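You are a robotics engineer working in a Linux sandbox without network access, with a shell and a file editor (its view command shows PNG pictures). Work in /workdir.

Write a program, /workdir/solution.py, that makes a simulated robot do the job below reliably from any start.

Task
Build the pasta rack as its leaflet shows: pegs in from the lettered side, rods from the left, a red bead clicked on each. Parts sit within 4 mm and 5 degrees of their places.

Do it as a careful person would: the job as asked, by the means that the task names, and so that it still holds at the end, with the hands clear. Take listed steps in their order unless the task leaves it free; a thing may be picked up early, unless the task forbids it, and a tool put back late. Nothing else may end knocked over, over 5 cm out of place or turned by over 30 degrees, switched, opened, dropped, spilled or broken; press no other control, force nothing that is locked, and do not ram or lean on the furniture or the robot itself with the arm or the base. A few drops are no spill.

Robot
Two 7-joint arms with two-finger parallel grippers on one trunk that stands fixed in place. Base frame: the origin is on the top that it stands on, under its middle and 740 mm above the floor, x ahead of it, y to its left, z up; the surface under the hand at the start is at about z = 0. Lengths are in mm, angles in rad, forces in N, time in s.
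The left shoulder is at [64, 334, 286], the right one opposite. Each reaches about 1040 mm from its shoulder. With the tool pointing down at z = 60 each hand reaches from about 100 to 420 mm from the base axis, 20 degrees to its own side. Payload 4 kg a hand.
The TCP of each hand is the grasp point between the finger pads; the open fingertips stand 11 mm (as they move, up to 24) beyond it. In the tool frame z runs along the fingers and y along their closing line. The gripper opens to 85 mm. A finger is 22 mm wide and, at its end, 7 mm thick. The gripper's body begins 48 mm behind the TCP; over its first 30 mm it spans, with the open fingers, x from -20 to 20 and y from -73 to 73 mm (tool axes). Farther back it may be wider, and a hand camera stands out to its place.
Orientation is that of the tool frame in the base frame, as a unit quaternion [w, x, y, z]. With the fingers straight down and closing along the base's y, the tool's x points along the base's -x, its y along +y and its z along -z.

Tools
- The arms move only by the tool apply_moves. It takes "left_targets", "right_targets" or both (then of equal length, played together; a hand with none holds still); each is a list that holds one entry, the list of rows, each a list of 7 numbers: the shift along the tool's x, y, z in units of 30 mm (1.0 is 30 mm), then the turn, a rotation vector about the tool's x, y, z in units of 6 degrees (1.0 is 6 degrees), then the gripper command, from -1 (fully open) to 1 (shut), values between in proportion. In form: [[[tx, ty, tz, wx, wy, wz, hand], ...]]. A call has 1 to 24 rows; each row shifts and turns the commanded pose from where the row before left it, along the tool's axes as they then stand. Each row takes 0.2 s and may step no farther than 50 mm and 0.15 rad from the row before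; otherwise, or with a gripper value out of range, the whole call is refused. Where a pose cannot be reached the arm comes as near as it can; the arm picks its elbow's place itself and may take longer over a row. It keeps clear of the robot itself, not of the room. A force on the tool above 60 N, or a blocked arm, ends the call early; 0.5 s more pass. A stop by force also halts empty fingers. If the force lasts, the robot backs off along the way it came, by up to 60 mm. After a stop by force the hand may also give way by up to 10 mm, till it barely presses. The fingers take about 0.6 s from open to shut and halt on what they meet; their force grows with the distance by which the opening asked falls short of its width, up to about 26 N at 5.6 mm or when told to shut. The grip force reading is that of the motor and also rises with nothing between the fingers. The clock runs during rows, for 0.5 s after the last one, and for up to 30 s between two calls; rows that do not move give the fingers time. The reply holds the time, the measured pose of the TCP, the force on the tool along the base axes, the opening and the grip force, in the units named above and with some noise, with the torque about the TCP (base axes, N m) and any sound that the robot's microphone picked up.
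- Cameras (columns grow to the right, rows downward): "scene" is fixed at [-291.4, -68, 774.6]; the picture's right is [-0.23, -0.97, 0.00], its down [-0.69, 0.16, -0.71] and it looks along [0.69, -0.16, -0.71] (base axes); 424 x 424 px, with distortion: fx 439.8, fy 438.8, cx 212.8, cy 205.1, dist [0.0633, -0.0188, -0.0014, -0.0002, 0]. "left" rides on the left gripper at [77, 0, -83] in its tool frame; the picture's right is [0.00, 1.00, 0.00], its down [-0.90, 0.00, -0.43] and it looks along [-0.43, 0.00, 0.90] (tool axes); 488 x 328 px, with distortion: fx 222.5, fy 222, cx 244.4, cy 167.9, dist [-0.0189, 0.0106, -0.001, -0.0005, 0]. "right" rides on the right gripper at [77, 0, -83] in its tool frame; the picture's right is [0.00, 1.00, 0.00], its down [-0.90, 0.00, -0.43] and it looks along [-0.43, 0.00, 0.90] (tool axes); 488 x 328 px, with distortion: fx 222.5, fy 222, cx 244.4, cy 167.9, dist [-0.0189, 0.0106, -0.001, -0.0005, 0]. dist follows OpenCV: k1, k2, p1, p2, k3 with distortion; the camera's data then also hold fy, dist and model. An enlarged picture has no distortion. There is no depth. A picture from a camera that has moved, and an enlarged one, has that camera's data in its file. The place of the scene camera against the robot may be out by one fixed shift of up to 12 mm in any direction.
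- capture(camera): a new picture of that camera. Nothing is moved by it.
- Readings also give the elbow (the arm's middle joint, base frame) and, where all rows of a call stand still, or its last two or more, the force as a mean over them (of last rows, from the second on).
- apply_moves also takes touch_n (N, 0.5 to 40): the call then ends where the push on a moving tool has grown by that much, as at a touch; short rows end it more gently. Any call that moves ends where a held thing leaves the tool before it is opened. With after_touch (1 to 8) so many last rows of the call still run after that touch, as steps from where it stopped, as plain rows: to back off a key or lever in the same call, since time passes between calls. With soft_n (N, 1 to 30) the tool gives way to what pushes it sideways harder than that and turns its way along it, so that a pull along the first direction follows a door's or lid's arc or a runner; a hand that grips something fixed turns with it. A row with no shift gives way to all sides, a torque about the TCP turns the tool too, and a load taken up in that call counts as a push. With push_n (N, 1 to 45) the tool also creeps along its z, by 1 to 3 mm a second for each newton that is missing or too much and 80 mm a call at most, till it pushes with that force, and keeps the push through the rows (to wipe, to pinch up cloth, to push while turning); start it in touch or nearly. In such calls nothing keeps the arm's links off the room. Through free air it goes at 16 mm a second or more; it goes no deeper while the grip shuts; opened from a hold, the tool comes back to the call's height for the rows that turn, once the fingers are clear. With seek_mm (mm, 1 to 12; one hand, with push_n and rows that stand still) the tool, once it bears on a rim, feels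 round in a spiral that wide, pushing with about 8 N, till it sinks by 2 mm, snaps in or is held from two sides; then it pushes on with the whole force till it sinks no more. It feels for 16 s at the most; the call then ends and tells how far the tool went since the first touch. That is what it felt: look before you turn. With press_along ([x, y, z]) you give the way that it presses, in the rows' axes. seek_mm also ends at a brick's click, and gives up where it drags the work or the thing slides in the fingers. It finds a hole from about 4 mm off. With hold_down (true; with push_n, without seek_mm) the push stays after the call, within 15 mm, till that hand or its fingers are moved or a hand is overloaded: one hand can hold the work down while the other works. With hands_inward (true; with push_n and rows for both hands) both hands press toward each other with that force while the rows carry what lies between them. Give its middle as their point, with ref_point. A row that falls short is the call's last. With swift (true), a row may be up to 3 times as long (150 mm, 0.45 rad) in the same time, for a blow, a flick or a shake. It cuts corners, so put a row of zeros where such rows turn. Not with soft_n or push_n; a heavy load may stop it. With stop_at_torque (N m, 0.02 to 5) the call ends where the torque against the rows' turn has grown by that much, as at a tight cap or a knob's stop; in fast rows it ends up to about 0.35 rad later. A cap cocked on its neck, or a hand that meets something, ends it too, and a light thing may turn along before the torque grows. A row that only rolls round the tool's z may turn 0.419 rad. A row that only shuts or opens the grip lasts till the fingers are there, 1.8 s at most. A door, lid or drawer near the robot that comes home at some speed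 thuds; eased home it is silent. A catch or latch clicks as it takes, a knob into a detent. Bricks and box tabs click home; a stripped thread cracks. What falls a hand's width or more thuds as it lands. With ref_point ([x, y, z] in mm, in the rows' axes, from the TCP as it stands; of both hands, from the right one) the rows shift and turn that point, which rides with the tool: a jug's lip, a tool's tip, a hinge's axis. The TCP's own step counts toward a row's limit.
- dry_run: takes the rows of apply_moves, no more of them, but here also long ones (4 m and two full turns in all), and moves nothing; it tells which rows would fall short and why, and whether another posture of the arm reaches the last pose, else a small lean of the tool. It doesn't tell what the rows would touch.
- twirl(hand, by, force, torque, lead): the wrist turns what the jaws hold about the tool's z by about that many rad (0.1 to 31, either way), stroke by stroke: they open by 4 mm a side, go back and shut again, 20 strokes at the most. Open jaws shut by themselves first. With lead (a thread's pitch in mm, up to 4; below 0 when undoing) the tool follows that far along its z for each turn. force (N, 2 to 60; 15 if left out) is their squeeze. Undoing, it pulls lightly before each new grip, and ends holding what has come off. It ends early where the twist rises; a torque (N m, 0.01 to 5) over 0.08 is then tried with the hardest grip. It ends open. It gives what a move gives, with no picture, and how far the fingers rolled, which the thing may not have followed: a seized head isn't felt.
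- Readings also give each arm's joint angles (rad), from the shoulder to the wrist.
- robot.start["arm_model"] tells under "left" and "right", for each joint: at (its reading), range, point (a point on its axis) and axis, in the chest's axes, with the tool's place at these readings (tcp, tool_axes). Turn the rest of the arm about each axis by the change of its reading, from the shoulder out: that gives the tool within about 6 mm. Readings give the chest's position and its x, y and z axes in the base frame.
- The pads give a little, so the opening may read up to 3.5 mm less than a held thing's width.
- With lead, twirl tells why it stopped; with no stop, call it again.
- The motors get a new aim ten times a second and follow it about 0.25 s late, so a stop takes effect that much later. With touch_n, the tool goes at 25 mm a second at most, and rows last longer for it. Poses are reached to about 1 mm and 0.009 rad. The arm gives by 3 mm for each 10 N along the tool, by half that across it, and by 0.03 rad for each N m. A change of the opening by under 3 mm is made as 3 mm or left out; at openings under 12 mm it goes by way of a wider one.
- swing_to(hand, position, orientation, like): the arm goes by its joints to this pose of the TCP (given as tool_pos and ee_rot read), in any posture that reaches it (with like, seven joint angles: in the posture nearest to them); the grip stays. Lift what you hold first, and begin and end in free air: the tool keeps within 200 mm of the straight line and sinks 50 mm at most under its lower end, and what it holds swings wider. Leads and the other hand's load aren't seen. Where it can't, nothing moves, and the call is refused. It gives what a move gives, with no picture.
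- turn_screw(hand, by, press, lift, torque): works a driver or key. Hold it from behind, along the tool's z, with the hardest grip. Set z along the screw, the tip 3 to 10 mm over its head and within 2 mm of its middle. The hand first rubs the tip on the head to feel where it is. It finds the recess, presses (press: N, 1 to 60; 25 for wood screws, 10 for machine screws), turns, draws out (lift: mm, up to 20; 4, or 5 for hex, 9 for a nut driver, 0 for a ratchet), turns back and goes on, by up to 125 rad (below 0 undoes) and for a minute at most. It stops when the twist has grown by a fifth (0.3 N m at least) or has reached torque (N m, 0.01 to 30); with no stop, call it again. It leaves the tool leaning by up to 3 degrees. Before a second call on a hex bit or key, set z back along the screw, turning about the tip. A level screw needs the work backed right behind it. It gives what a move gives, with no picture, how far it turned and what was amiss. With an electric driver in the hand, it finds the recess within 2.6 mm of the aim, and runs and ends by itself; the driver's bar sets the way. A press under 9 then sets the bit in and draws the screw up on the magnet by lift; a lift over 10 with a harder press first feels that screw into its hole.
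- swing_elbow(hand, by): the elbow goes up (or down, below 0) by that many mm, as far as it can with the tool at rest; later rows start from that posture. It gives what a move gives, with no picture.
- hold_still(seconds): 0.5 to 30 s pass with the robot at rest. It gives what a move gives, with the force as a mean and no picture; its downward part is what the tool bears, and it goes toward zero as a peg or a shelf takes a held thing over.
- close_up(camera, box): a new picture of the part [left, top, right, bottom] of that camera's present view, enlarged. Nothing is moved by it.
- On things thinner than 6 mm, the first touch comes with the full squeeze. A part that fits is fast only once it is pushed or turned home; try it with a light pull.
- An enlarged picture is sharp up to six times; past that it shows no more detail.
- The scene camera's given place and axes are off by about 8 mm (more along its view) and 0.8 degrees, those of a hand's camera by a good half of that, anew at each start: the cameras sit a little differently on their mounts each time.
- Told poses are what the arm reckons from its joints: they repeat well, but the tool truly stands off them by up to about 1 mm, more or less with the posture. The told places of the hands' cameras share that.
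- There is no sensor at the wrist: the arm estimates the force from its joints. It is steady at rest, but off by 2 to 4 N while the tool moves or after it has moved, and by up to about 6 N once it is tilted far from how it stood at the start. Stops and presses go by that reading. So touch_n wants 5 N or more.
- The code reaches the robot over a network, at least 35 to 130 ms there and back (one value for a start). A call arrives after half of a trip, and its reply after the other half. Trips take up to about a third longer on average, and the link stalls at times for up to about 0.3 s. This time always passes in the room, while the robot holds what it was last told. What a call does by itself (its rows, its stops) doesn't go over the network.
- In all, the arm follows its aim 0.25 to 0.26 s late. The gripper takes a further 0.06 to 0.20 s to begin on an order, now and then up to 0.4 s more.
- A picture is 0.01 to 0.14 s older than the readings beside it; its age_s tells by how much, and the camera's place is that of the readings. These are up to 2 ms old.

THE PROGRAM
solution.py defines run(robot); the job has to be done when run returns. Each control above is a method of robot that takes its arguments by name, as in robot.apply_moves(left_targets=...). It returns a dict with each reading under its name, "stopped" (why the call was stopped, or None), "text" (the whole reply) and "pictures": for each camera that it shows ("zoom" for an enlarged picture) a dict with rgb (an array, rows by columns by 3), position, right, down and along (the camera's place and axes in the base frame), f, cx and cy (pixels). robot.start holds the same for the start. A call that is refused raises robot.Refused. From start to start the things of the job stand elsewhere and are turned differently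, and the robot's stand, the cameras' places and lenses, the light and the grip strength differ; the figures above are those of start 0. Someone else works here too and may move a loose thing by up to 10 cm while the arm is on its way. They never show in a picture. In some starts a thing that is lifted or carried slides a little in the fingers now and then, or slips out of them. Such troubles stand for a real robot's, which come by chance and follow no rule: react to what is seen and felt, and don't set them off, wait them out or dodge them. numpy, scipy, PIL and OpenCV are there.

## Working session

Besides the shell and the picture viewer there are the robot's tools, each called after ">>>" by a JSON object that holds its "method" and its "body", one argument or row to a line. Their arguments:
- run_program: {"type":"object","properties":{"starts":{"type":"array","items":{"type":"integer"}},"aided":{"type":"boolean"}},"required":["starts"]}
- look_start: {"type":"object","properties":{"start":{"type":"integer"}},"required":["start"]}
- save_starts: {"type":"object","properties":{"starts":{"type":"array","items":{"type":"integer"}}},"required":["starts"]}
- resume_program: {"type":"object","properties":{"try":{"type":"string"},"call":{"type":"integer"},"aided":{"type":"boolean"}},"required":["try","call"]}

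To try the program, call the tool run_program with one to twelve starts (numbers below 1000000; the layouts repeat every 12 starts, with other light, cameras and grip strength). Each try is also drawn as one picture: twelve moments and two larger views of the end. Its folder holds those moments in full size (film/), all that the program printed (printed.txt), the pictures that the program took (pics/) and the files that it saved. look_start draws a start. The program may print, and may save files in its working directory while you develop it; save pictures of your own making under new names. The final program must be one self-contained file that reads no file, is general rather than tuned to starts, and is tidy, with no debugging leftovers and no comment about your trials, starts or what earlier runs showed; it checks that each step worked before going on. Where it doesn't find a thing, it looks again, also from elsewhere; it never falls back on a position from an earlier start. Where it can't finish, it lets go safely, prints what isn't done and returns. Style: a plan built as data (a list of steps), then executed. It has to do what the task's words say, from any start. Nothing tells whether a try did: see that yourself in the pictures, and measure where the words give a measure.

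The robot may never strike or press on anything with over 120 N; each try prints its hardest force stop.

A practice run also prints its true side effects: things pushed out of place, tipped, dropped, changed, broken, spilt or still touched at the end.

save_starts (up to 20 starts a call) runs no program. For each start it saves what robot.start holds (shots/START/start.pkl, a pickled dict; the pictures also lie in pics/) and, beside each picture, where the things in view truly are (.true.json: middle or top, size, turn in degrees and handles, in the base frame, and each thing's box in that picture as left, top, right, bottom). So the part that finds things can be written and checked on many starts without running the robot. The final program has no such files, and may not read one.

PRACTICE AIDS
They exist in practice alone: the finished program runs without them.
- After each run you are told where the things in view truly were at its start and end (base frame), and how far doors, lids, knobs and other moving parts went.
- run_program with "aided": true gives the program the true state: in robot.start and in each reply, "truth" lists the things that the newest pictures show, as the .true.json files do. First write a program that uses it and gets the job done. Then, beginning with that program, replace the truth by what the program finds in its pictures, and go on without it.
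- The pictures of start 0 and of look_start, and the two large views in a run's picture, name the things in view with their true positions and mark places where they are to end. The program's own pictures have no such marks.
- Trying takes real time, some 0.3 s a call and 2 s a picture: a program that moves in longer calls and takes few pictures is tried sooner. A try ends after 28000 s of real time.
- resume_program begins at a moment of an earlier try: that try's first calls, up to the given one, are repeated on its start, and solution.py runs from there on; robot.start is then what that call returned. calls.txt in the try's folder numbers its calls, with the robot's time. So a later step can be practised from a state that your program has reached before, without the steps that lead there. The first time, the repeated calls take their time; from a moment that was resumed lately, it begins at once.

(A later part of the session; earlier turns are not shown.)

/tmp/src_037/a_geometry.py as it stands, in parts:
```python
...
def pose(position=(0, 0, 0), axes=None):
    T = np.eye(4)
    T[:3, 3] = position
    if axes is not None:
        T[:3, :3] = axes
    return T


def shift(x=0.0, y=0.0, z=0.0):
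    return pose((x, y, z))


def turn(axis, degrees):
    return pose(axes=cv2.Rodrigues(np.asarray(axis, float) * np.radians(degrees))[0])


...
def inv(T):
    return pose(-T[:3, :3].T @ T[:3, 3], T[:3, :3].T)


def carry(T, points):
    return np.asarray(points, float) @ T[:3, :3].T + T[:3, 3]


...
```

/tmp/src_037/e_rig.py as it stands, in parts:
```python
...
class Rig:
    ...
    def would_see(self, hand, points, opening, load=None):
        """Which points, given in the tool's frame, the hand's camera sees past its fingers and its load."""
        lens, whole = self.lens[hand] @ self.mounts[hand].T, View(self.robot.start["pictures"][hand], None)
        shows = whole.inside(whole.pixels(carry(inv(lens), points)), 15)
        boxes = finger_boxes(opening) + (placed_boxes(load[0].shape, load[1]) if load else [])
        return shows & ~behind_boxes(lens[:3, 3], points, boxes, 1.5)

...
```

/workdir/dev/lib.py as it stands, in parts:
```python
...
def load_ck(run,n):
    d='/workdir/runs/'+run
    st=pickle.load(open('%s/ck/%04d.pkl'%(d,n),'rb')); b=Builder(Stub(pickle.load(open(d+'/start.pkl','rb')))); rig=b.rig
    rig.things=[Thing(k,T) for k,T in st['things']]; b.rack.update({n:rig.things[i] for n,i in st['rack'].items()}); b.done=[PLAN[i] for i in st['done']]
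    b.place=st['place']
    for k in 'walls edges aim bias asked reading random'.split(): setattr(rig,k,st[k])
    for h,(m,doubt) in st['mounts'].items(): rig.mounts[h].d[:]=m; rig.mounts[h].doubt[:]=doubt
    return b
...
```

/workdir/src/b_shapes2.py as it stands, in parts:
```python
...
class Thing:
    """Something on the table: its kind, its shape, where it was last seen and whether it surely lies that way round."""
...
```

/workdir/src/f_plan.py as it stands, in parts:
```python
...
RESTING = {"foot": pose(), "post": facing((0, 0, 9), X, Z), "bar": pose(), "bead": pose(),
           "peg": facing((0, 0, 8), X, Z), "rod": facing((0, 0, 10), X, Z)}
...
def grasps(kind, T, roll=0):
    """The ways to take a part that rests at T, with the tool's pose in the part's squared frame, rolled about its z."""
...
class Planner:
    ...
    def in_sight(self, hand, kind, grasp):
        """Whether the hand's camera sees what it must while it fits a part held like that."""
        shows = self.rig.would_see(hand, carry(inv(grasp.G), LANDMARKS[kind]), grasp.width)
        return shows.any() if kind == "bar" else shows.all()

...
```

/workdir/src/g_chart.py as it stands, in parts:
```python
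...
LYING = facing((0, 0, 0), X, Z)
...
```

```bash
cd /workdir; cat src/k_build.py; cat dev/proto.py dev/notes.py dev/y2.py; cat dev/lib.py dev/lg.sh
```

```text
# ------------------------------------------------------------------ carrying out the plan

ATTEMPTS = 8


class Builder:
    """Carries out the steps; each action raises Trouble unless it has seen that it worked."""

    def __init__(self, robot):
        self.rig = Rig(robot)
        self.surveyor, self.worker = Surveyor(self.rig), Worker(self.rig)
        self.fitter, self.planner = Fitter(self.worker), self.worker.planner
        self.rack, self.done, self.place = self.fitter.rack, [], None

    def loose(self, *kinds):
        return [thing for thing in self.rig.things if thing.kind in kinds and thing not in self.rack.values()]

    def to_do(self):
        return [step for step in PLAN if not any(step is past for past in self.done)]

    def keep_clear(self):
        return [] if self.place is None else [site(self.place, 60)]

    # the actions

    def survey(self, step):
        self.surveyor.survey()

    def stand(self, step):
        """Clears a place at which the arms can do all steps, and stands the foot there."""
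        if not self.loose("foot") or any(self.surveyor.missing(kinds) for kinds in STOCK):
            raise Trouble("not all parts are to be found")
        foot = self.loose("foot")[0]
        rehearsal = Rehearsal(self.planner, foot)
        if self.place is None:
            self.place = rehearsal.best_place()
        if self.place is None:
            raise Trouble("there is no place at which the rack can be built")
        for part, detour in itertools.islice(iter(lambda: rehearsal.clearing(self.place), None), 15):
            self.worker.move(part, detour)
        far, angle = apart(foot.T, self.place)
        if far > 10 or angle > 2:
            ways = rehearsal.ways_to_move(self.place, self.planner.picks(foot, self.rig.things, 12))
            if not ways or len(rehearsal.uncovered(self.place)) < len(rehearsal.parts):
                self.place = None
                raise Trouble("the foot can't be brought to its place")
            self.worker.move(foot, (*min(ways, key=lambda way: way[0])[1:], self.place))
            self.surveyor.calibrate(foot, [], 2)
        self.rack["foot"] = foot

    def make_sure(self, part):
        """Looks again which way round a part lies; where its neighbours hide that, after moving it into the open."""
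        self.surveyor.orient(part, [])
        detour = not part.sure and self.planner.detour(part, self.keep_clear() + [Thing(part.kind, part.T)])
        if detour:
            self.worker.move(part, detour)
            self.surveyor.orient(part, [])
        part.sure = True

    def detours(self, step, parts):
        """Moves that may bring a part within reach of its seat: of the part itself, or of a neighbour that hems it in."""
        rig, planner, rack = self.rig, self.planner, list(self.rack.values())
        for part in parts:
            yield part, planner.staging(step, self.fitter.seat(step), part, rig.things, rack, self.keep_clear())
        for part in parts:
            neighbours = sorted(self.loose(*STANDOFF), key=lambda t: (t is part, -overlap(t, part) + 20 * rig.random.random()))[:3]
            if not planner.picks(part, rig.things, 1) and planner.picks(part, [t for t in rig.things if t not in neighbours], 1):
                for neighbour in neighbours:
                    yield neighbour, planner.detour(neighbour, self.keep_clear() + [Thing(t.kind, t.T) for t in (part, neighbour)])
        for part in parts:
            yield part, planner.detour(part, self.keep_clear() + [Thing(part.kind, part.T)])

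    def fetch(self, step):
        """Takes a part so that it can go straight to its seat; where none lies handy, first shifts one, or its neighbour."""
        for _ in range(4):
            parts, target, rack = self.loose(step.kind), self.fitter.seat(step), list(self.rack.values())
            if not parts:
                raise Trouble("no %s is to be found" % step.kind)
            for part in parts:
                if not part.sure:
                    self.make_sure(part)
            found = [(*way, part) for part in parts for way in [self.planner.direct(step, target, part, self.rig.things, rack)] if way]
            if found:
                _, pick, T, grasp, part = min(found, key=lambda entry: entry[0])
                note("fetch " + step.name, (pick.hand, grasp.tilt, grasp.G[:3, 3].round(), part.middle.round()))
                self.worker.take(part, pick, T, grasp)
                return pick.hand, grasp
            part, detour = next((entry for entry in self.detours(step, parts) if entry[1]), (None, None))
            if not detour:
                break
            self.worker.move(part, detour)
        raise Trouble("no %s can be brought to its seat" % step.kind)

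    def fit_part(self, step, insert):
        """Brings a part before its seat, has it inserted, lets go of it and looks whether it stays."""
        rig = self.rig
        if step.action == "feed":
            way, grasp = self.fitter.regrip(step)
        else:
            hand, grasp = self.fetch(step)
            way = self.fitter.approach(step, hand, grasp)
        rig.busy = {way.hand}
        insert(step, way.hand, way.trail)
        rig.busy, self.rack[step.name], self.worker.in_hand = set(), rig.load[way.hand][0], None
        self.done.append(step)
        if step.kind == "rod":
            self.worker.release(way.hand, grasp.width + GAPE, 55 * Z)
        else:
            self.worker.release(way.hand, grasp.width + GAPE / 2, -45 * rig.aim[way.hand][:3, 2])
        self.inspect([step])

    def sink(self, step):
        self.fit_part(step, self.fitter.sink)

    def thread(self, step):
        self.fit_part(step, self.fitter.thread)

    feed = thread

    def click(self, step):
        self.fit_part(step, self.fitter.click)

    def gone(self, step):
        """Whether a fitted part has left its seat: no view shows it there, and two should have."""
        misses = 0
        for view in self.surveyor.views_of(self.rack[step.name]):
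            seen = self.fitter.see_part(step, view)
            if seen:
                return False
            misses += seen is not None
        return misses > 1

    def inspect(self, steps):
        """Looks for the parts of these steps, unless they bear others; one that is gone counts as lost, and its steps as not done."""
        lost = []
        for step in steps[::-1]:
            if not any(step.name in past.mates for past in self.done) and self.gone(step):
                self.rig.things.remove(self.rack.pop(step.name))
                self.done = [past for past in self.done if past.name != step.name]
                lost.append(step.name)
        if lost:
            raise Trouble("not in its seat: " + ", ".join(lost))

    def check(self, step=None):
        """Looks the whole rack over, as far as it is built; a bare foot that was moved is to be stood up anew."""
        foot = self.rack["foot"]
        if not any(self.fitter.see_foot(view) for view in self.surveyor.views_of(foot)):
            self.surveyor.find_rack(foot, list(self.rack.values()))
            if len(self.rack) == 1:
                self.done = [past for past in self.done if past.name != "foot"]
                self.rack.clear()
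        self.inspect(list({past.name: past for past in self.done if past.seat is not None}.values()))

    # mending

    def unload(self, hand, step):
        """Frees a hand of its load: a half threaded rod stays in its bar, anything else goes back on the table."""
        rig, (part, H) = self.rig, self.rig.load[hand]
        part.T = rig.sighted(hand) @ H
        if rig.opening(hand) < 3:
            rig.load[hand] = None
            return
        if step.seat is not None and part.kind == step.kind:
            self.fitter.back_out(step, hand)
        if part in self.rack.values():
            self.worker.release(hand, rig.opening(hand) + GAPE, 55 * Z)
        else:
            detour = self.planner.detour(part, [] if part.kind == "foot" else self.keep_clear(), picks=[self.worker.taken[hand]])
            if not detour:
                raise Trouble("there is no place for the %s" % part.kind)
            self.worker.put(hand, detour[3], detour[2])

    def let_go(self, step):
        rig = self.rig
        rig.busy = set()
        for hand in HANDS:
            if rig.load[hand]:
                self.unload(hand, step)
            elif 3 < rig.opening(hand) < 70 and rig.asked[hand] == 0:
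                rig.grip(hand, rig.opening(hand) + GAPE)
            self.worker.withdraw(hand)

    def recover(self, step):
        """After a trouble: frees the hands, and finds out anew where the parts are."""
        rig = self.rig
        self.let_go(step)
        if self.done:
            lost = [thing for thing in rig.things if thing is self.worker.in_hand or thing.kind == "unknown"]
            rig.things, self.worker.in_hand = [thing for thing in rig.things if thing not in lost], None
            if lost or any(self.surveyor.missing(kinds) for kinds in STOCK):
                near = [*self.loose("foot"), *self.rack.values(), *lost]
                self.surveyor.recount(near[-1].middle if near else 340 * X, self.loose("foot", *STANDOFF))
        if "foot" in self.rack:
            self.check()

    def build(self):
        """Goes through the plan, mending what goes wrong, till all is done or a step has failed too often."""
        failures, shaken = Counter(), False
        while self.to_do() and max(failures.values(), default=0) < ATTEMPTS:
            step = self.to_do()[0]
            try:
                if shaken:
                    self.recover(last)
                shaken, last = False, step
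                step = self.to_do()[0]
                note("STEP %s %s" % (step.name, step.action), self.rig.reading["clock"])
                getattr(self, step.action)(step)
                if step.seat is None:
                    self.done.append(step)
            except (Trouble, self.rig.robot.Refused) as trouble:
                print("%s: %s" % (step.name, trouble)); note("TROUBLE", str(trouble))
                failures[step.name] += 1
                shaken = True

    def finish(self):
        """Lets go of everything, takes the hands clear and tells what is left undone."""
        left = self.to_do()
        tasks = [lambda: self.let_go(left[0] if left else PLAN[-1])] + [lambda hand=hand: self.rig.park(hand) for hand in HANDS if self.done]
        for task in itertools.islice(tasks, 9):
            try:
                task()
            except (Trouble, self.rig.robot.Refused) as trouble:
                print("clearing the hands: %s" % trouble)
                tasks.append(task)
        print("Not done: " + ", ".join(dict.fromkeys(step.name for step in left)) if left else "The rack is built.")


def run(robot):
    builder = Builder(robot)
    builder.build()
    builder.finish()

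import pickle,time
np.set_printoptions(precision=2, suppress=True, linewidth=170)
def lying(kind,x,y,yaw):
    # truth convention: z axis of the part lies along (sin yaw, -cos yaw)
    d=np.array([np.sin(np.radians(yaw)),-np.cos(np.radians(yaw)),0])
    mid,z={'post':(115,9),'peg':((PEG_SHANK-PEG_HEAD)/2,8),'rod':((ROD_SHAFT-ROD_HEAD)/2,18.5)}[kind]
    return Thing(kind,facing(np.array([x,y,z])-d*mid,d,Z))
def start10(rig):
    t=[Thing('foot',on_table(283.5,57.5,-93.8)),lying('post',521,-237,92+90*0),lying('post',460,-289,92),Thing('bar',on_table(393,-183,2)),Thing('bar',on_table(334,-255,-6)),
       lying('peg',249,-380,85),lying('peg',324,-465,108)]+[lying('rod',x,392.4,0) for x in (257,303,349,395,441)]+[Thing('bead',on_table(x,y,0)) for x,y in [(257,-128),(88,-181),(146,-208),(142,-350),(133,-302)]]
    for p in t[1:3]:
        m=p.middle; p.T=moved(turn(Z,-90)@moved(p.T,-m),m)
    t.append(Thing('leaflet',on_table(615,80,0),Shape().bulk((0,0,133),(200,470,266))))
    t.append(Thing('rest',on_table(349,401,0),Shape().bulk((0,80,7),(220,14,14)).bulk((0,-80,7),(220,14,14)).bulk((0,0,4),(20,160,8))))
    rig.things=t; rig.walls=[(X,740),(-Y,720)]; rig.edges=[(-X,55),(Y,750)]
    rig.mounts['left'].pivot=twist(np.array([1.64,0.88,15.63,0.17,-0.35,-0.16]))
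    rig.mounts['right'].pivot=twist(np.array([3.98,-0.74,-2.97,-0.36,0.15,-0.23]))
    return t
def watch(rig,hand,target,along,dist,downs=None):
    ways=[]
    sp=rig.space(hand,load=rig.load[hand],partner=rig.body(other(hand)))
    for d in downs or [X,-X,Y,-Y]:
        if np.linalg.norm(np.cross(unit(d),unit(along)))<.3: continue
        w=rig.way(hand,[rig.viewpoint(hand,np.array(target,float),along,dist,np.array(d,float))],sp)
        if w: ways.append(w)
    if not ways: print('no view',target,along); return False
    rig.travel(min(ways,key=lambda w:w.cost)); rig.call('hold_still',seconds=.5); return True
def vdump(v):
    d=dict(v.__dict__); d['mount']=v.mount.T; d.pop('slack'); d['blurred']={}; return d

def packed(r):
    r=dict(r)
    if r.get('pictures'): r['pictures']={k:dict(p,rgb=cv2.imencode('.png',np.asarray(p['rgb']),[cv2.IMWRITE_PNG_COMPRESSION,1])[1].tobytes()) for k,p in r['pictures'].items()}
    return r
def unpacked(r):
    if isinstance(r,dict) and r.get('pictures'): r['pictures']={k:dict(p,rgb=cv2.imdecode(np.frombuffer(p['rgb'],np.uint8),1)) for k,p in r['pictures'].items()}
    return r
class Counted:
    def __init__(s,robot,n=0):
        s.r=robot; s.n=n; s.start=robot.start; s.Refused=robot.Refused; s.f=None
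        if False: s.f=open('tape.pkl','wb'); pickle.dump(packed(robot.start),s.f)
    def __getattr__(s,name):
        f=getattr(s.r,name)
        def g(**k):
            try: r=f(**k); s.n+=1
            except s.Refused as e:
                if s.f: pickle.dump((name,k,str(e)),s.f); s.f.flush()
                raise
            if s.f: pickle.dump((name,k,packed(r)),s.f); s.f.flush()
            return r
        return g
class Tape:
    offline=True
    class Refused(Exception): pass
    def __init__(s,run):
        import glob
        s.f=open(glob.glob('/workdir/runs/%s*/tape.pkl'%run)[0],'rb'); s.start=unpacked(pickle.load(s.f))
    def __getattr__(s,name):
        def g(**k):
            n,kk,r=pickle.load(s.f); assert n==name,(n,name)
            if isinstance(r,str): raise s.Refused(r)
            return unpacked(r)
        return g
def say(rig,tag,hand):
    r=rig.reading
    txt=[l for l in r['text'].splitlines() if not l.startswith(('left_','right_','chest','clock','stopped')) and 'joints allow' not in l]
    print('#%d %s t=%.1f pos'%(rig.robot.n,tag,r['clock']),rig.tool(hand)[:3,3],'F',rig.force(hand),'M',r[hand+'_moment'],'open',rig.opening(hand),r[hand+'_grasp_force'],'|',r['stopped'],'|',txt)
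def save(rig,tag,**more):
    st=dict(start=rig.robot.start,things=[(t.kind,t.T) for t in rig.things],aim=rig.aim,asked=rig.asked,
            load={h:l and (rig.things.index(l[0]),l[1]) for h,l in rig.load.items()},n=rig.robot.n,more=more,reading={k:v for k,v in rig.reading.items() if k!='pictures'})
    pickle.dump(st,open('ck_%s.pkl'%tag,'wb')); print('CHECKPOINT',tag,rig.robot.n)
def begin(robot,ck=None):
    robot=Counted(robot)
    if ck:
        st=pickle.load(open(ck,'rb')); robot.start=st['start']; robot.n=st['n']
    rig=Rig(robot); t=start10(rig)
    if ck:
        for a,(k,T) in zip(t,st['things']): a.T=T
        rig.aim,rig.asked,rig.reading=st['aim'],st['asked'],st['reading']
        rig.load={h:l and (t[l[0]],l[1]) for h,l in st['load'].items()}
    return rig,t
def draw(sights,sc=2,gamma=1):
    v=sights[0].view
    im=cv2.resize((255*(v.rgb/255.)**gamma).astype(np.uint8),None,fx=sc,fy=sc,interpolation=cv2.INTER_CUBIC)
    for s in sights:
        p,_,_=s.outline()
        for u in v.pixels(carry(s.place(),p)): cv2.circle(im,tuple(int(a) for a in ((u+.5)*sc-.5)*16),16,(0,255,0),-1,cv2.LINE_AA,4)
    return im

def overlay(rig,sights,tag): cv2.imwrite('ov_%03d_%s.png'%(rig.robot.n,tag),draw(sights)[...,::-1])



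RIG=[None]; LOG=[None]
def log(*a):
    if LOG[0]: print(*a,file=LOG[0],flush=True)
    else: print(*a)
def say(rig,tag,hand):
    r=rig.reading
    txt=[l for l in r['text'].splitlines() if not l.startswith(('left_','right_','chest','clock','stopped')) and 'joints allow' not in l]
    log('#%d %s t=%.1f pos'%(rig.robot.n,tag,r['clock']),rig.tool(hand)[:3,3],'F',rig.force(hand),'open',rig.opening(hand),r[hand+'_grasp_force'],'|',r['stopped'],'|',txt)
def note(tag,a,b=None,c=None,r=None):
    rig=RIG[0]
    if b is None: log('#%d'%(rig.robot.n if rig else 0),tag,a)
    elif tag=='cand': log('  %s %s mid'%('+' if r[1] else '-',a.kind),a.middle.round(1),'yaw %.1f mark %.2f score %.2f sup %.2f %.2f'%(heading(a.T[:3,0] if a.T[2,2]>.9 else a.T[:3,2]),b,c,*r[0][:2]))
    elif tag=='calibrated':
        log('calibrated',untwist(a.T),'sup %.2f %.2f'%r[:2],' '.join('%s%d'%(s.view.hand[0],100*np.mean((np.abs(s.errors())<1.2)*(s.trust>.3))) for s in b))
        for h,m in c.items(): log('   ',h,m.d,m.doubt)
    elif isinstance(b,(Sight,list)):
        if rig: overlay(rig,b if isinstance(b,list) else [b],tag+'_'+a)
        log('#%d %s %s sup %.2f %.2f n %d'%(rig.robot.n if rig else 0,tag,a,*r),c.d,'WIDE'*int(c.leeway.max()>9))
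    elif c is not None: log('#%d'%a.robot.n,tag,b,a.joints(b),'->',c,a.tool(b)[:3,3],a.arms[b].tool(c[None])[0,:3,3])
    else: say(a,tag,b)


RESUME=None
def checkpoint(b):
    rig=b.rig; th=rig.things
    st=dict(things=[(t.kind,t.T) for t in th],rack={n:th.index(t) for n,t in b.rack.items() if t in th},done=[[i for i,s in enumerate(PLAN) if s is p][0] for p in b.done],
        place=b.place,walls=rig.walls,edges=rig.edges,mounts={h:(m.d,m.doubt) for h,m in rig.mounts.items()},aim=rig.aim,bias=rig.bias,asked=rig.asked,
        reading={k:v for k,v in rig.reading.items() if k!='pictures'},n=rig.robot.n,random=rig.random)
    if not os.path.exists('ck'): os.mkdir('ck')
    pickle.dump(st,open('ck/%04d.pkl'%rig.robot.n,'wb'))
def restore(robot,d,n):
    st=pickle.load(open('%s/ck/%04d.pkl'%(d,n),'rb')); robot.start=pickle.load(open(d+'/start.pkl','rb')); robot.n=st['n']
    b=Builder(robot); rig=b.rig
    rig.things=[Thing(k,T) for k,T in st['things']]; b.rack.update({n:rig.things[i] for n,i in st['rack'].items()}); b.done=[PLAN[i] for i in st['done']]
    b.place=st['place']
    for k in 'walls edges aim bias asked reading random'.split(): setattr(rig,k,st[k])
    for h,(m,doubt) in st['mounts'].items(): rig.mounts[h].d[:]=m; rig.mounts[h].doubt[:]=doubt
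    return b
import os,traceback
_note=note
def note(tag,*a):
    if tag.startswith('STEP') and BUILDER[0]:
        checkpoint(BUILDER[0]); log('======== cpu %.0f'%time.process_time())
    _note(tag,*a)
BUILDER=[None]
def run(robot):
    robot=Counted(robot); LOG[0]=open('log.txt','w')
    b=restore(robot,*RESUME) if RESUME else Builder(robot)
    pickle.dump(robot.start,open('start.pkl','wb'))
    RIG[0]=b.rig; BUILDER[0]=b
    try:
        b.build(); b.finish()
    except Exception:
        log(traceback.format_exc()); print(traceback.format_exc()[-900:])
    print('t=%.0f calls %d cpu %.0f'%(b.rig.reading['clock'],robot.n,time.process_time()))
import glob,pickle,sys,time,json
for _f in sorted(glob.glob('/workdir/src/*.py')): exec(compile(open(_f).read(),_f,'exec'))
np.set_printoptions(precision=2, suppress=True, linewidth=170)
def draw(sights,sc=2,gamma=1):
    v=sights[0].view
    im=cv2.resize((255*(v.rgb/255.)**gamma).astype(np.uint8),None,fx=sc,fy=sc,interpolation=cv2.INTER_CUBIC)
    for s in sights:
        p,_,_=s.outline()
        for u in v.pixels(carry(s.place(),p)): cv2.circle(im,tuple(int(a) for a in ((u+.5)*sc-.5)*16),16,(0,255,0),-1,cv2.LINE_AA,4)
        if hasattr(s,'target'):
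            for u,e in zip(s.target,s.errors()):
                if abs(e)>1: cv2.circle(im,tuple(int(a) for a in ((u+.5)*sc-.5)*16),16,(255,0,255),-1,cv2.LINE_AA,4)
    return im
def mont(ims,cols,out='/tmp/m.png'):
    h=max(i.shape[0] for i in ims);w=max(i.shape[1] for i in ims)
    m=np.zeros((h*(-(-len(ims)//cols)),w*cols,3),np.uint8)
    for k,i in enumerate(ims): m[k//cols*h:k//cols*h+i.shape[0],k%cols*w:k%cols*w+i.shape[1]]=i if i.ndim==3 else i[...,None]
    cv2.imwrite(out,m[...,::-1])
def dimfit(sights,looses,make,dims,names,reaches=(2,1,1,.7,.7),sig=3):
    """joint fit of poses and dimensions (dev only)"""
    dims=np.array(dims,float)
    for reach in reaches:
        for s in sights: s.shape=make(dims)[s.key]
        fit(sights,looses,(reach,))
        for s in sights: s.match(reach)
        free=[(l,k) for l in looses for k in range(6) if l.leeway[k]>0]
        err=lambda: np.concatenate([s.errors() for s in sights]); e=err(); J=[]
        for l,k in free:
            l.d[k]+=.01;J.append((err()-e)/.01);l.d[k]-=.01
        for k in range(len(dims)):
            d=dims.copy();d[k]+=.002;new=make(d);col=[]
            for s in sights:
                eye=inv(s.place())[:3,3]
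                P=np.vstack([new[s.key].marks[:,:3],new[s.key].outline(eye)[0]])
                if not len(s.points): continue
                from scipy.spatial import cKDTree
                idx=cKDTree(P).query(s.points)[1]; old=s.points; e0=s.errors(); ok=np.linalg.norm(P[idx]-old,axis=1)<.01
                s.points=P[idx]; col.append((s.errors()-e0)/.002*ok); s.points=old
            J.append(np.concatenate(col))
        J=np.array(J).T; lee=np.r_[[l.leeway[k] for l,k in free],[sig]*len(dims)]; now=np.r_[[l.d[k] for l,k in free],np.zeros(len(dims))]
        sc=np.concatenate([np.full(len(s.points),s.scale) for s in sights]);tr=np.concatenate([s.trust for s in sights]); st=np.zeros(len(lee))
        for sh in (1,.6,.4,.3,.25):
            w=tr/(1.5+.6*sc)**2/(1+((e+J@st)/np.maximum(sh*reach*sc,.6))**2)**2
            H=J.T@(J*w[:,None])+np.diag(lee**-2); st=-np.linalg.solve(H,J.T@(w*e)+now/lee**2)
        for (l,k),c in zip(free,st): l.d[k]+=c
        dims+=st[len(free):]
    for s in sights: s.shape=make(dims)[s.key]
    print('support',fit(sights,looses,(.7,)))
    for n,d,s in zip(names,dims,np.sqrt(np.diag(np.linalg.inv(H)))[len(free):]): print('  %s %.2f +- %.2f'%(n,d,s))
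    return dims
def vload(d):
    v=View.__new__(View); v.__dict__.update(d); v.mount=Loose(d['mount'],[0]*6); v.slack=Loose(np.eye(4),(0.3,0.3,0.3,.06,.06,.06)); return v
def picload(path):
    p=json.load(open(path+'.json')); p['rgb']=cv2.imread(path+'.png')[...,::-1].copy(); return p
class Shot:
    Refused=Exception
    def __init__(s,n): s.start=pickle.load(open('/workdir/shots/%d/start.pkl'%n,'rb'))
exec(open('/workdir/dev/notes.py').read())
class Stub:
    Refused=Exception; n=0
    def __init__(s,start): s.start=start
def load_views(path):
    start,dumps,reading=pickle.load(open(path,'rb')); rig=Rig(Stub(start)); rig.reading=reading; views=[]
    for d in dumps:
        v=vload(d); v.mount=rig.mounts[v.hand]; views.append(v)
    return rig,views
def chartpic(views,things,z=16):
    sh,w=layer(views,z); im=np.dstack([sh[...,1]*255,sh[...,0]*255,(w>0)*120]).astype(np.uint8); im=cv2.resize(im,None,fx=2,fy=2)
    for t in things:
        for c,h in t.shape.boxes:
            p=carry(t.T,c+h*np.array(list(itertools.product((-1,1),repeat=3))))[:,:2]
            cv2.polylines(im,[cv2.convexHull((((p-CORNER)/CELL+.5)*2)[:,::-1].astype(np.int32))],True,(0,200,0),1)
    return im[::-1,::-1]
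def load_world(d,views=True):
    w=pickle.load(open(d+'/world.pkl','rb')); rig,vs=load_views(d+'/views.pkl')
    for h,m in w['mounts'].items(): rig.mounts[h].d[:]=m
    rig.things=[Thing(k,T) for k,T in w['things']]; rig.walls,rig.edges=w['walls'],w['edges']
    return rig,vs
def load_ck(run,n):
    d='/workdir/runs/'+run
    st=pickle.load(open('%s/ck/%04d.pkl'%(d,n),'rb')); b=Builder(Stub(pickle.load(open(d+'/start.pkl','rb')))); rig=b.rig
    rig.things=[Thing(k,T) for k,T in st['things']]; b.rack.update({n:rig.things[i] for n,i in st['rack'].items()}); b.done=[PLAN[i] for i in st['done']]
    b.place=st['place']
    for k in 'walls edges aim bias asked reading random'.split(): setattr(rig,k,st[k])
    for h,(m,doubt) in st['mounts'].items(): rig.mounts[h].d[:]=m; rig.mounts[h].doubt[:]=doubt
    return b
class Fake:
    """kinematic stand-in for swings"""
    class Refused(Exception): pass
    def __init__(s,rig): s.rig=rig; s.start=rig.robot.start; s.n=0; s.travel=0; rig.robot=s; RIG[0]=None
    def set(s,hand,q):
        r=dict(s.rig.reading,stopped=None,text=''); T=s.rig.arms[hand].tool(np.array(q)[None])[0]; x,y,z,w=Rotation.from_matrix(T[:3,:3]).as_quat()
        s.travel+=np.abs(np.array(q)-s.rig.joints(hand)).max(); r[hand+'_joint angles']=list(q); r[hand+'_tool_pos']=T[:3,3]; r[hand+'_ee_rot']=[w,x,y,z]; s.n+=1; return r
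    def swing_to(s,hand,position,orientation,like): return s.set(hand,like)
    def hold_still(s,seconds): return dict(s.rig.reading,stopped=None,text='')
#!/bin/bash
# lg.sh run [from-call] [to-call]
awk -v a=${2:-0} -v b=${3:-99999} '{ if (match($0,/^#[0-9]+/)) n=substr($0,2,RLENGTH-1)+0; if (n>=a && n<=b) print }' /workdir/runs/$1/log.txt | grep -v " site \|^  [+-]\|^    \|calibrated\|orient\|=====" | sed 's/array//g; s/np.float64//g; s/stopped in row \([0-9]*\) ([a-z ]*): the force on the tool changed by as much as was asked[^|]*/TOUCH\1 /; s/  */ /g; s/| None | \[\]//' | cut -c1-${W:-170}
```

```bash
cd /workdir; grep -n "TROUBLE\|fetch" runs/038_start25/log.txt | head -20; grep -n "TROUBLE\|fetch" runs/038_start28/log.txt | head; ls runs/038_start25/ | grep ov_ | head -40
```

```text
109:#173 fetch left post ('right', 47, array([ 17.,   0., 139.]), array([ 463., -156.,    9.]))
112:#179 TROUBLE something unknown lies in the hand's way
119:#198 fetch left post ('right', 47, array([ 17.,   0., 139.]), array([ 463., -156.,    9.]))
126:#219 TROUBLE the foot is not where it was
133:#233 fetch left post ('right', 47, array([ 17.,   0., 139.]), array([ 510., -224.,    9.]))
140:#251 TROUBLE the foot is not where it was
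147:#265 fetch left post ('right', 47, array([ 17.,   0., 139.]), array([ 510., -224.,    9.]))
87:#195 TROUBLE not all parts are to be found
138:#266 fetch left post ('right', 47, array([ 17.,   0., 109.]), array([ 535., -207.,    9.]))
141:#272 TROUBLE something unknown lies in the hand's way
155:#292 fetch left post ('right', 47, array([ 17.,   0., 174.]), array([ 444., -209.,    9.]))
158:#301 TROUBLE something unknown lies in the hand's way
165:#314 fetch left post ('right', 47, array([ 17.,   0., 174.]), array([ 443., -210.,    9.]))
ov_108_measure_bar.png
ov_115_held_bar.png
ov_122_measure_bar.png
ov_127_measure_bar.png
ov_134_held_bar.png
ov_143_measure_bar.png
ov_147_measure_foot.png
ov_154_held_foot.png
ov_162_measure_foot.png
ov_178_measure_post.png
ov_198_measure_foot.png
ov_206_measure_post.png
ov_213_held_post.png
ov_219_measure_foot.png
ov_230_measure_post.png
ov_233_measure_foot.png
ov_237_measure_post.png
ov_244_held_post.png
ov_251_measure_foot.png
ov_262_measure_post.png
ov_265_measure_foot.png
ov_269_measure_post.png
ov_276_held_post.png
ov_282_measure_foot.png
ov_283_held_post.png
ov_286_held_post.png
```

```bash
cd /workdir; python dev/mo.py runs/038_start25 ov_219 ov_251 ov_282 ov_283 2>&1 | tail -3 || true; cat dev/mo.py; sed -n 119,170p runs/038_start25/log.txt | cut -c1-150
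```

```text
  File "/workdir/dev/mo.py", line 10, in <module>
    h=max(i.shape[0] for i in ims); m=np.zeros((h*(-(-len(ims)//cols)),560*cols,3),np.uint8)
ValueError: max() iterable argument is empty
import sys,glob,cv2,numpy as np
ims=[]; run=None
for n in sys.argv[1:]:
    if 'start' in n: run=n; continue
    pat='/workdir/runs/%s/%s*.png'%(run,'ov_%03d_'%int(n) if n.isdigit() else n if '/' in n else 'ov_'+n)
    for f in sorted(glob.glob(pat)):
        im=cv2.imread(f); im=cv2.resize(im,(560,int(560*im.shape[0]/im.shape[1])),interpolation=cv2.INTER_AREA)
        cv2.putText(im,run[-2:]+' '+f.split('/')[-1][:-4],(4,16),0,.55,(0,0,255),2); ims.append(im)
cols=min(3,len(ims)) if len(ims)!=4 else 2
h=max(i.shape[0] for i in ims); m=np.zeros((h*(-(-len(ims)//cols)),560*cols,3),np.uint8)
for k,i in enumerate(ims): m[k//cols*h:k//cols*h+i.shape[0],k%cols*560:k%cols*560+560]=i
cv2.imwrite('/tmp/m.png',m)
#198 fetch left post ('right', 47, array([ 17.,   0., 139.]), array([ 463., -156.,    9.]))
#206 measure post sup 0.99 0.97 n 182 [ 0.37 -0.71  0.    0.    0.   -0.34] 
#207 ground (0, '')
#210 grip t=451.6 pos [ 461.1 -181.4   25.6] F [ 2.  -1.2  0.2] open 30.0 43.8 | None | []
#212 lifted t=454.1 pos [ 462.  -181.6   95.5] F [ 1.8 -0.9 -1.7] open 30.0 43.9 | None | []
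#213 held post sup 0.94 0.82 n 163 [ 0.07  1.    0.    0.1  -0.09  0.3 ] 
#219 measure foot sup 0.78 0.05 n 23 [-0.19  1.08 -0.    0.    0.   -0.11] 
#219 TROUBLE the foot is not where it was
#225 ground (0, '')
#227 put t=484.4 pos [ 521.4 -246.1   26.2] F [ 2.6 -1.3  0.3] open 30.0 44.2 | None | []
#230 measure post sup 1.00 1.00 n 140 [0.33 1.39 0.   0.   0.   0.26] 
#233 measure foot sup 0.99 0.97 n 456 [ 0.1   0.16 -0.    0.    0.   -0.01] 
======== cpu 251
#233 STEP left post sink 490.8
#233 fetch left post ('right', 47, array([ 17.,   0., 139.]), array([ 510., -224.,    9.]))
#237 measure post sup 1.00 1.00 n 138 [-0.18  0.43  0.    0.    0.    0.01] 
#238 ground (0, '')
#241 grip t=499.5 pos [ 520.5 -245.9   25.6] F [ 2.2 -1.9 -1.1] open 30.0 42.9 | None | []
#243 lifted t=502.1 pos [ 519.9 -245.8   95.7] F [ 1.8 -1.3 -2.5] open 30.0 43.5 | None | []
#244 held post sup 0.94 0.62 n 164 [-0.4   0.84  0.66  0.1  -0.08  0.26] 
#251 measure foot sup 0.82 0.06 n 22 [-0.14  0.83 -0.    0.    0.   -0.01] 
#251 TROUBLE the foot is not where it was
#257 ground (0, '')
#259 put t=533.1 pos [ 521.4 -247.3   25.6] F [ 1.8 -1.3  0.3] open 30.0 43.6 | None | []
#262 measure post sup 1.00 1.00 n 140 [-0.26  0.7   0.    0.    0.    0.25] 
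#265 measure foot sup 0.98 0.96 n 456 [ 0.06  0.03 -0.    0.    0.    0.02] 
======== cpu 255
#265 STEP left post sink 539.6
#265 fetch left post ('right', 47, array([ 17.,   0., 139.]), array([ 510., -224.,    9.]))
#269 measure post sup 1.00 1.00 n 138 [ 0.55 -0.55  0.    0.    0.   -0.  ] 
#270 ground (0, '')
#273 grip t=548.4 pos [ 520.3 -247.9   25.3] F [ 1.5 -1.7  0.1] open 30.0 43.7 | None | []
#275 lifted t=550.8 pos [ 520.4 -247.9   96.2] F [ 1.7  0.  -2.7] open 30.0 44.2 | None | []
#276 held post sup 0.94 0.59 n 162 [-0.55  0.83  0.06  0.25 -0.09  0.31] 
#282 measure foot sup 0.83 0.25 n 23 [-0.52  0.86 -0.    0.    0.   -0.05] 
#283 held post sup 0.96 0.68 n 277 [-1.35  0.93  2.04  0.04  0.03  0.21] 
#285 sink 0.6 t=570.9 pos [342.8 216.9 162.7] F [ 1.7 -2.2  7.2] open 30.0 44.4 | None | []
#286 held post sup 0.93 0.53 n 131 [-1.28  0.75  2.09  0.08  0.2   0.26] 
Traceback (most recent call last):
  File "solution.py", line 2824, in run
    b.build(); b.finish()
    ~~~~~~~^^
  File "solution.py", line 2654, in build
    getattr(self, step.action)(step)
    ~~~~~~~~~~~~~~~~~~~~~~~~~~^^^^^^
  File "solution.py", line 2560, in sink
    self.fit_part(step, self.fitter.sink)
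    ~~~~~~~~~~~~~^^^^^^^^^^^^^^^^^^^^^^^^
  File "solution.py", line 2557, in fit_part
    self.inspect([step])
    ~~~~~~~~~~~~^^^^^^^^
  File "solution.py", line 2584, in inspect
```

```bash
cd /workdir; python dev/mo.py 038_start25 219 251 282 283
```

```text
(no output)
```

View /tmp/m.png

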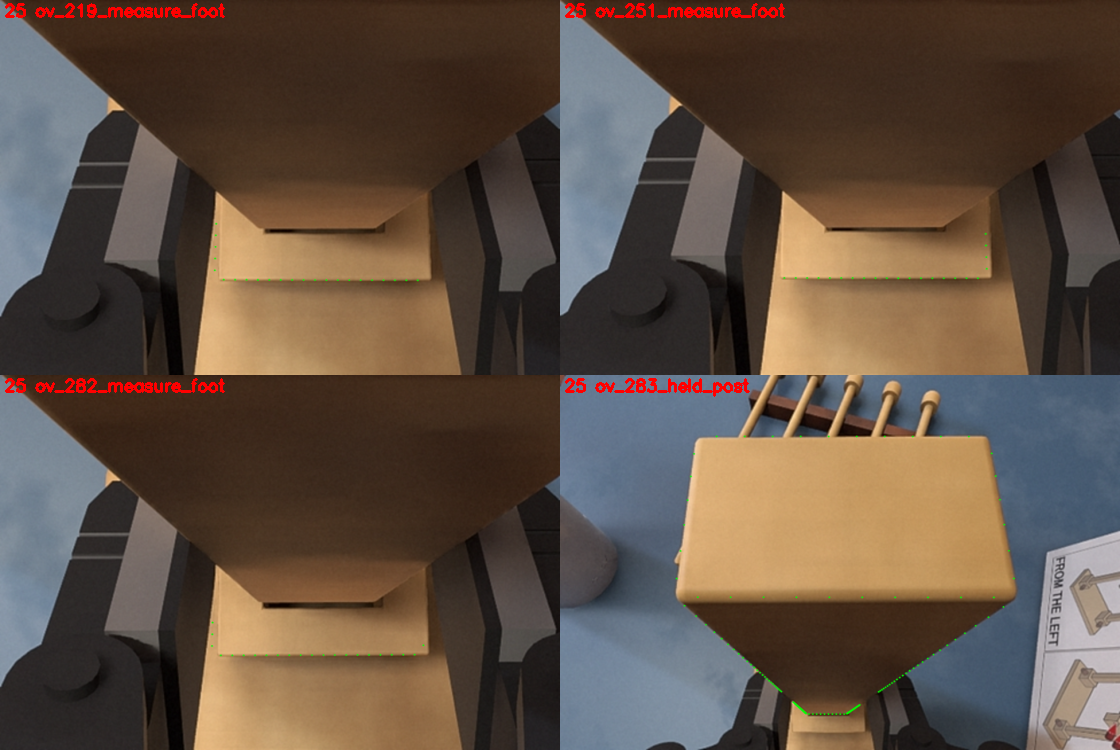

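```bash
cd /workdir; cat > /tmp/t20.py <<'E'
exec(open('/workdir/dev/lib.py').read())
b=load_ck('038_start25',198); rig=b.rig
for rest in (RESTING['post'], shift(z=15) @ turn(X, 90) @ LYING):
  for g in grasps('post',rest):
    if g.tilt<27: continue
    old=b.planner.in_sight('right','post',g)
    eye=carry(g.G,rig.lens['right'][:3,3])
    new=[rig.would_see('right',carry(inv(g.G),[(0,0,z)]),g.width,(Thing('post',pose()),inv(g.G))).all() for z in (-20,-30,-40)]
    # count of foot outline
    if old and g.G[2,2]<0: print(g.width,g.tilt,g.G[:3,3].round(),'eye',eye.round(),'ang %.0f'%np.degrees(np.arctan2(np.hypot(*eye[:2]),eye[2])),new)
E
OMP_NUM_THREADS=1 python /tmp/t20.py | sed 's/np.//g'; grep -h -A12 "fetch .* post" runs/03[78]*/log.txt | grep "fetch\|measure foot" | awk '/fetch/{f=$0} /measure foot/{print f, $5,$6,$8}' | sed 's/array//g; s/  */ /g' | cut -c1-130 | awk '{print $5,$6,$7,$8,$9,$10,$(NF-2),$(NF-1),$NF}' | sort | uniq | head -60
```

```text
30 27 [ 19.   0. 106.] eye [ 57.   0. 212.] ang 15 [False_, False_, False_]
30 27 [ 19.   0. 106.] eye [127.   0.  75.] ang 60 [False_, False_, False_]
30 38 [ 18.   0. 107.] eye [ 36.   0. 219.] ang 9 [False_, False_, False_]
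30 38 [ 18.   0. 107.] eye [131.   0.  97.] ang 53 [True_, True_, True_]
30 47 [ 17.   0. 109.] eye [130.   0. 117.] ang 48 [True_, True_, True_]
30 55 [ 15.   0. 110.] eye [126.   0. 134.] ang 43 [True_, True_, True_]
30 27 [19.  0. 81.] eye [ 57.   0. 187.] ang 17 [False_, False_, False_]
30 27 [19.  0. 81.] eye [127.   0.  50.] ang 69 [True_, True_, True_]
30 38 [18.  0. 82.] eye [ 36.   0. 194.] ang 10 [False_, False_, False_]
30 38 [18.  0. 82.] eye [131.   0.  72.] ang 61 [True_, True_, True_]
30 47 [17.  0. 84.] eye [130.   0.  92.] ang 55 [True_, True_, True_]
30 55 [15.  0. 85.] eye [126.   0. 109.] ang 49 [True_, True_, True_]
30 27 [ 19.   0. 136.] eye [ 57.   0. 242.] ang 13 [False_, False_, False_]
30 38 [ 18.   0. 137.] eye [ 36.   0. 249.] ang 8 [False_, False_, False_]
30 38 [ 18.   0. 137.] eye [131.   0. 127.] ang 46 [False_, False_, False_]
30 47 [ 17.   0. 139.] eye [ 17.   0. 252.] ang 4 [False_, False_, False_]
30 47 [ 17.   0. 139.] eye [130.   0. 147.] ang 41 [True_, True_, True_]
30 55 [ 15.   0. 140.] eye [ -0.   0. 252.] ang 0 [False_, False_, False_]
30 55 [ 15.   0. 140.] eye [126.   0. 164.] ang 38 [True_, True_, True_]
30 27 [ 19.   0. 171.] eye [ 57.   0. 277.] ang 12 [False_, False_, False_]
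30 38 [ 18.   0. 172.] eye [ 36.   0. 284.] ang 7 [False_, False_, False_]
30 47 [ 17.   0. 174.] eye [ 17.   0. 287.] ang 3 [False_, False_, False_]
30 55 [ 15.   0. 175.] eye [ -0.   0. 287.] ang 0 [False_, False_, False_]
30 55 [ 15.   0. 175.] eye [126.   0. 199.] ang 32 [True_, True_, True_]
30 27 [19.  0. 51.] eye [ 57.   0. 157.] ang 20 [False_, False_, True_]
30 27 [19.  0. 51.] eye [127.   0.  20.] ang 81 [True_, True_, True_]
30 38 [18.  0. 52.] eye [ 36.   0. 164.] ang 12 [False_, False_, False_]
30 38 [18.  0. 52.] eye [131.   0.  42.] ang 72 [True_, True_, True_]
30 47 [17.  0. 54.] eye [130.   0.  62.] ang 65 [True_, True_, True_]
30 55 [15.  0. 55.] eye [126.   0.  79.] ang 58 [True_, True_, True_]
30 27 [ 19.   0. 201.] eye [ 57.   0. 307.] ang 11 [False_, False_, False_]
30 38 [ 18.   0. 202.] eye [ 36.   0. 314.] ang 6 [False_, False_, False_]
30 47 [ 17.   0. 204.] eye [ 17.   0. 317.] ang 3 [False_, False_, False_]
30 55 [ 15.   0. 205.] eye [ -0.   0. 317.] ang 0 [False_, False_, False_]
30 55 [ 15.   0. 205.] eye [126.   0. 229.] ang 29 [False_, False_, False_]
18 27 [  0. -14. 107.] eye [  0. -53. 214.] ang 14 [False_, False_, False_]
18 27 [  0. -14. 107.] eye [   0. -123.   76.] ang 58 [False_, False_, False_]
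18 38 [  0. -14. 109.] eye [   0. -126.   99.] ang 52 [True_, True_, False_]
18 47 [  0. -12. 109.] eye [   0. -125.  117.] ang 47 [True_, True_, True_]
18 27 [  0. -14.  82.] eye [  0. -53. 189.] ang 16 [False_, False_, False_]
18 27 [  0. -14.  82.] eye [   0. -123.   51.] ang 67 [True_, True_, False_]
18 38 [  0. -14.  84.] eye [   0. -126.   74.] ang 60 [True_, True_, True_]
18 47 [  0. -12.  84.] eye [   0. -125.   92.] ang 54 [True_, True_, True_]
18 27 [  0. -14. 137.] eye [  0. -53. 244.] ang 12 [False_, False_, False_]
18 38 [  0. -14. 139.] eye [  0. -31. 251.] ang 7 [False_, False_, False_]
18 47 [  0. -12. 139.] eye [  0. -12. 252.] ang 3 [False_, False_, False_]
18 47 [  0. -12. 139.] eye [   0. -125.  147.] ang 40 [False_, True_, False_]
18 55 [  0. -11. 139.] eye [  0.   5. 251.] ang 1 [False_, False_, False_]
18 55 [  0. -11. 139.] eye [   0. -121.  162.] ang 37 [False_, True_, True_]
18 27 [  0. -14. 172.] eye [  0. -53. 279.] ang 11 [False_, False_, False_]
18 38 [  0. -14. 174.] eye [  0. -31. 286.] ang 6 [False_, False_, False_]
18 47 [  0. -12. 174.] eye [  0. -12. 287.] ang 2 [False_, False_, False_]
18 55 [  0. -11. 174.] eye [  0.   5. 286.] ang 1 [False_, False_, False_]
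18 55 [  0. -11. 174.] eye [   0. -121.  197.] ang 32 [False_, False_, True_]
18 27 [  0. -14.  52.] eye [  0. -53. 159.] ang 18 [False_, False_, False_]
18 27 [  0. -14.  52.] eye [   0. -123.   21.] ang 80 [True_, True_, True_]
18 38 [  0. -14.  54.] eye [   0. -126.   44.] ang 71 [True_, True_, True_]
18 47 [  0. -12.  54.] eye [   0. -125.   62.] ang 64 [True_, True_, True_]
18 27 [  0. -14. 202.] eye [  0. -53. 309.] ang 10 [False_, False_, False_]
18 38 [  0. -14. 204.] eye [  0. -31. 316.] ang 6 [False_, False_, False_]
18 47 [  0. -12. 204.] eye [  0. -12. 317.] ang 2 [False_, False_, False_]
18 55 [  0. -11. 204.] eye [  0.   5. 316.] ang 1 [False_, False_, False_]
18 55 [  0. -11. 204.] eye [   0. -121.  227.] ang 28 [False_, False_, False_]
('left', 15, ([-18., 0., 80.]), ([ 0.81 0.80 261
('left', 15, ([-18., 0., 80.]), ([ 0.94 0.77 33
('left', 38, ([-18., -0., 107.]), ([376., 0.96 0.89 233
('left', 38, ([18., -0., 82.]), ([284., 0.98 0.96 58
('left', 47, ([ 17., -0., 139.]), 0.98 0.94 137
('left', 47, ([ 17., 0., 139.]), 0.99 0.97 182
('left', 47, ([-17., 0., 109.]), ([600., 0.96 0.94 225
('left', 47, ([-17., 0., 109.]), ([601., 0.83 0.80 532
('left', 47, ([-17., 0., 109.]), ([601., 0.94 0.92 222
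('left', 47, ([-17., 0., 109.]), ([601., 0.95 0.93 223
('left', 47, ([-17., 0., 109.]), ([602., 0.93 0.91 223
('left', 47, ([-17., 0., 109.]), ([604., 0.94 0.88 220
('left', 47, ([-17., 0., 109.]), ([605., 0.95 0.92 223
('left', 47, ([-17., 0., 84.]), ([398., 0.94 0.87 314
('left', 47, ([17., -0., 84.]), ([395., 0.98 0.94 318
('right', 27, ([ 19., -0., 106.]), 0.91 0.81 77
('right', 27, ([ 19., 0., 201.]), 0.95 0.91 54
('right', 27, ([19., -0., 81.]), ([ 0.99 0.96 41
('right', 27, ([19., 0., 81.]), ([ 0.98 0.98 38
('right', 38, ([ 18., -0., 202.]), 0.88 0.80 87
('right', 38, ([ 18., 0., 107.]), 0.81 0.56 118
('right', 38, ([18., 0., 82.]), ([ 0.98 0.96 56
('right', 47, ([ 17., -0., 109.]), 0.87 0.70 143
('right', 47, ([ 17., -0., 109.]), 0.91 0.70 148
('right', 47, ([ 17., -0., 109.]), 0.94 0.89 146
('right', 47, ([ 17., -0., 109.]), 0.94 0.90 147
('right', 47, ([ 17., -0., 109.]), 0.94 0.91 146
('right', 47, ([ 17., -0., 109.]), 0.95 0.81 140
('right', 47, ([ 17., -0., 109.]), 0.95 0.86 150
('right', 47, ([ 17., -0., 109.]), 0.95 0.91 146
('right', 47, ([ 17., -0., 109.]), 0.96 0.94 145
('right', 47, ([ 17., -0., 109.]), 0.96 0.95 147
('right', 47, ([ 17., -0., 139.]), 0.92 0.35 44
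('right', 47, ([ 17., -0., 139.]), 0.95 0.91 119
('right', 47, ([ 17., -0., 139.]), 0.96 0.63 58
('right', 47, ([ 17., -0., 139.]), 0.98 0.93 479
('right', 47, ([ 17., -0., 139.]), 0.98 0.95 418
('right', 47, ([ 17., -0., 139.]), 0.99 0.99 34
('right', 47, ([ 17., -0., 139.]), 1.00 0.99 20
('right', 47, ([ 17., 0., 109.]), 0.94 0.89 148
('right', 47, ([ 17., 0., 109.]), 0.94 0.90 147
('right', 47, ([ 17., 0., 109.]), 0.95 0.91 217
('right', 47, ([ 17., 0., 109.]), 0.95 0.92 145
('right', 47, ([ 17., 0., 109.]), 0.96 0.92 148
('right', 47, ([ 17., 0., 139.]), 0.78 0.05 23
('right', 47, ([ 17., 0., 139.]), 0.82 0.06 22
('right', 47, ([ 17., 0., 139.]), 0.83 0.25 23
('right', 47, ([ 17., 0., 139.]), 0.85 0.75 422
('right', 47, ([ 17., 0., 139.]), 0.87 0.63 116
('right', 47, ([ 17., 0., 139.]), 0.95 0.92 133
('right', 47, ([ 17., 0., 139.]), 0.98 0.96 456
('right', 47, ([ 17., 0., 139.]), 0.98 0.97 456
('right', 47, ([ 17., 0., 139.]), 0.99 0.97 456
('right', 47, ([ 17., 0., 139.]), 0.99 0.99 482
('right', 47, ([ 17., 0., 139.]), 1.00 1.00 21
('right', 47, ([ 17., 0., 174.]), 0.98 0.94 489
('right', 47, ([ 17., 0., 174.]), 1.00 0.99 27
('right', 47, ([ 17., 0., 174.]), 1.00 1.00 28
('right', 47, ([-17., 0., 139.]), ([ 0.90 0.76 37
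('right', 55, ([ 15., 0., 140.]), 0.92 0.87 190
```

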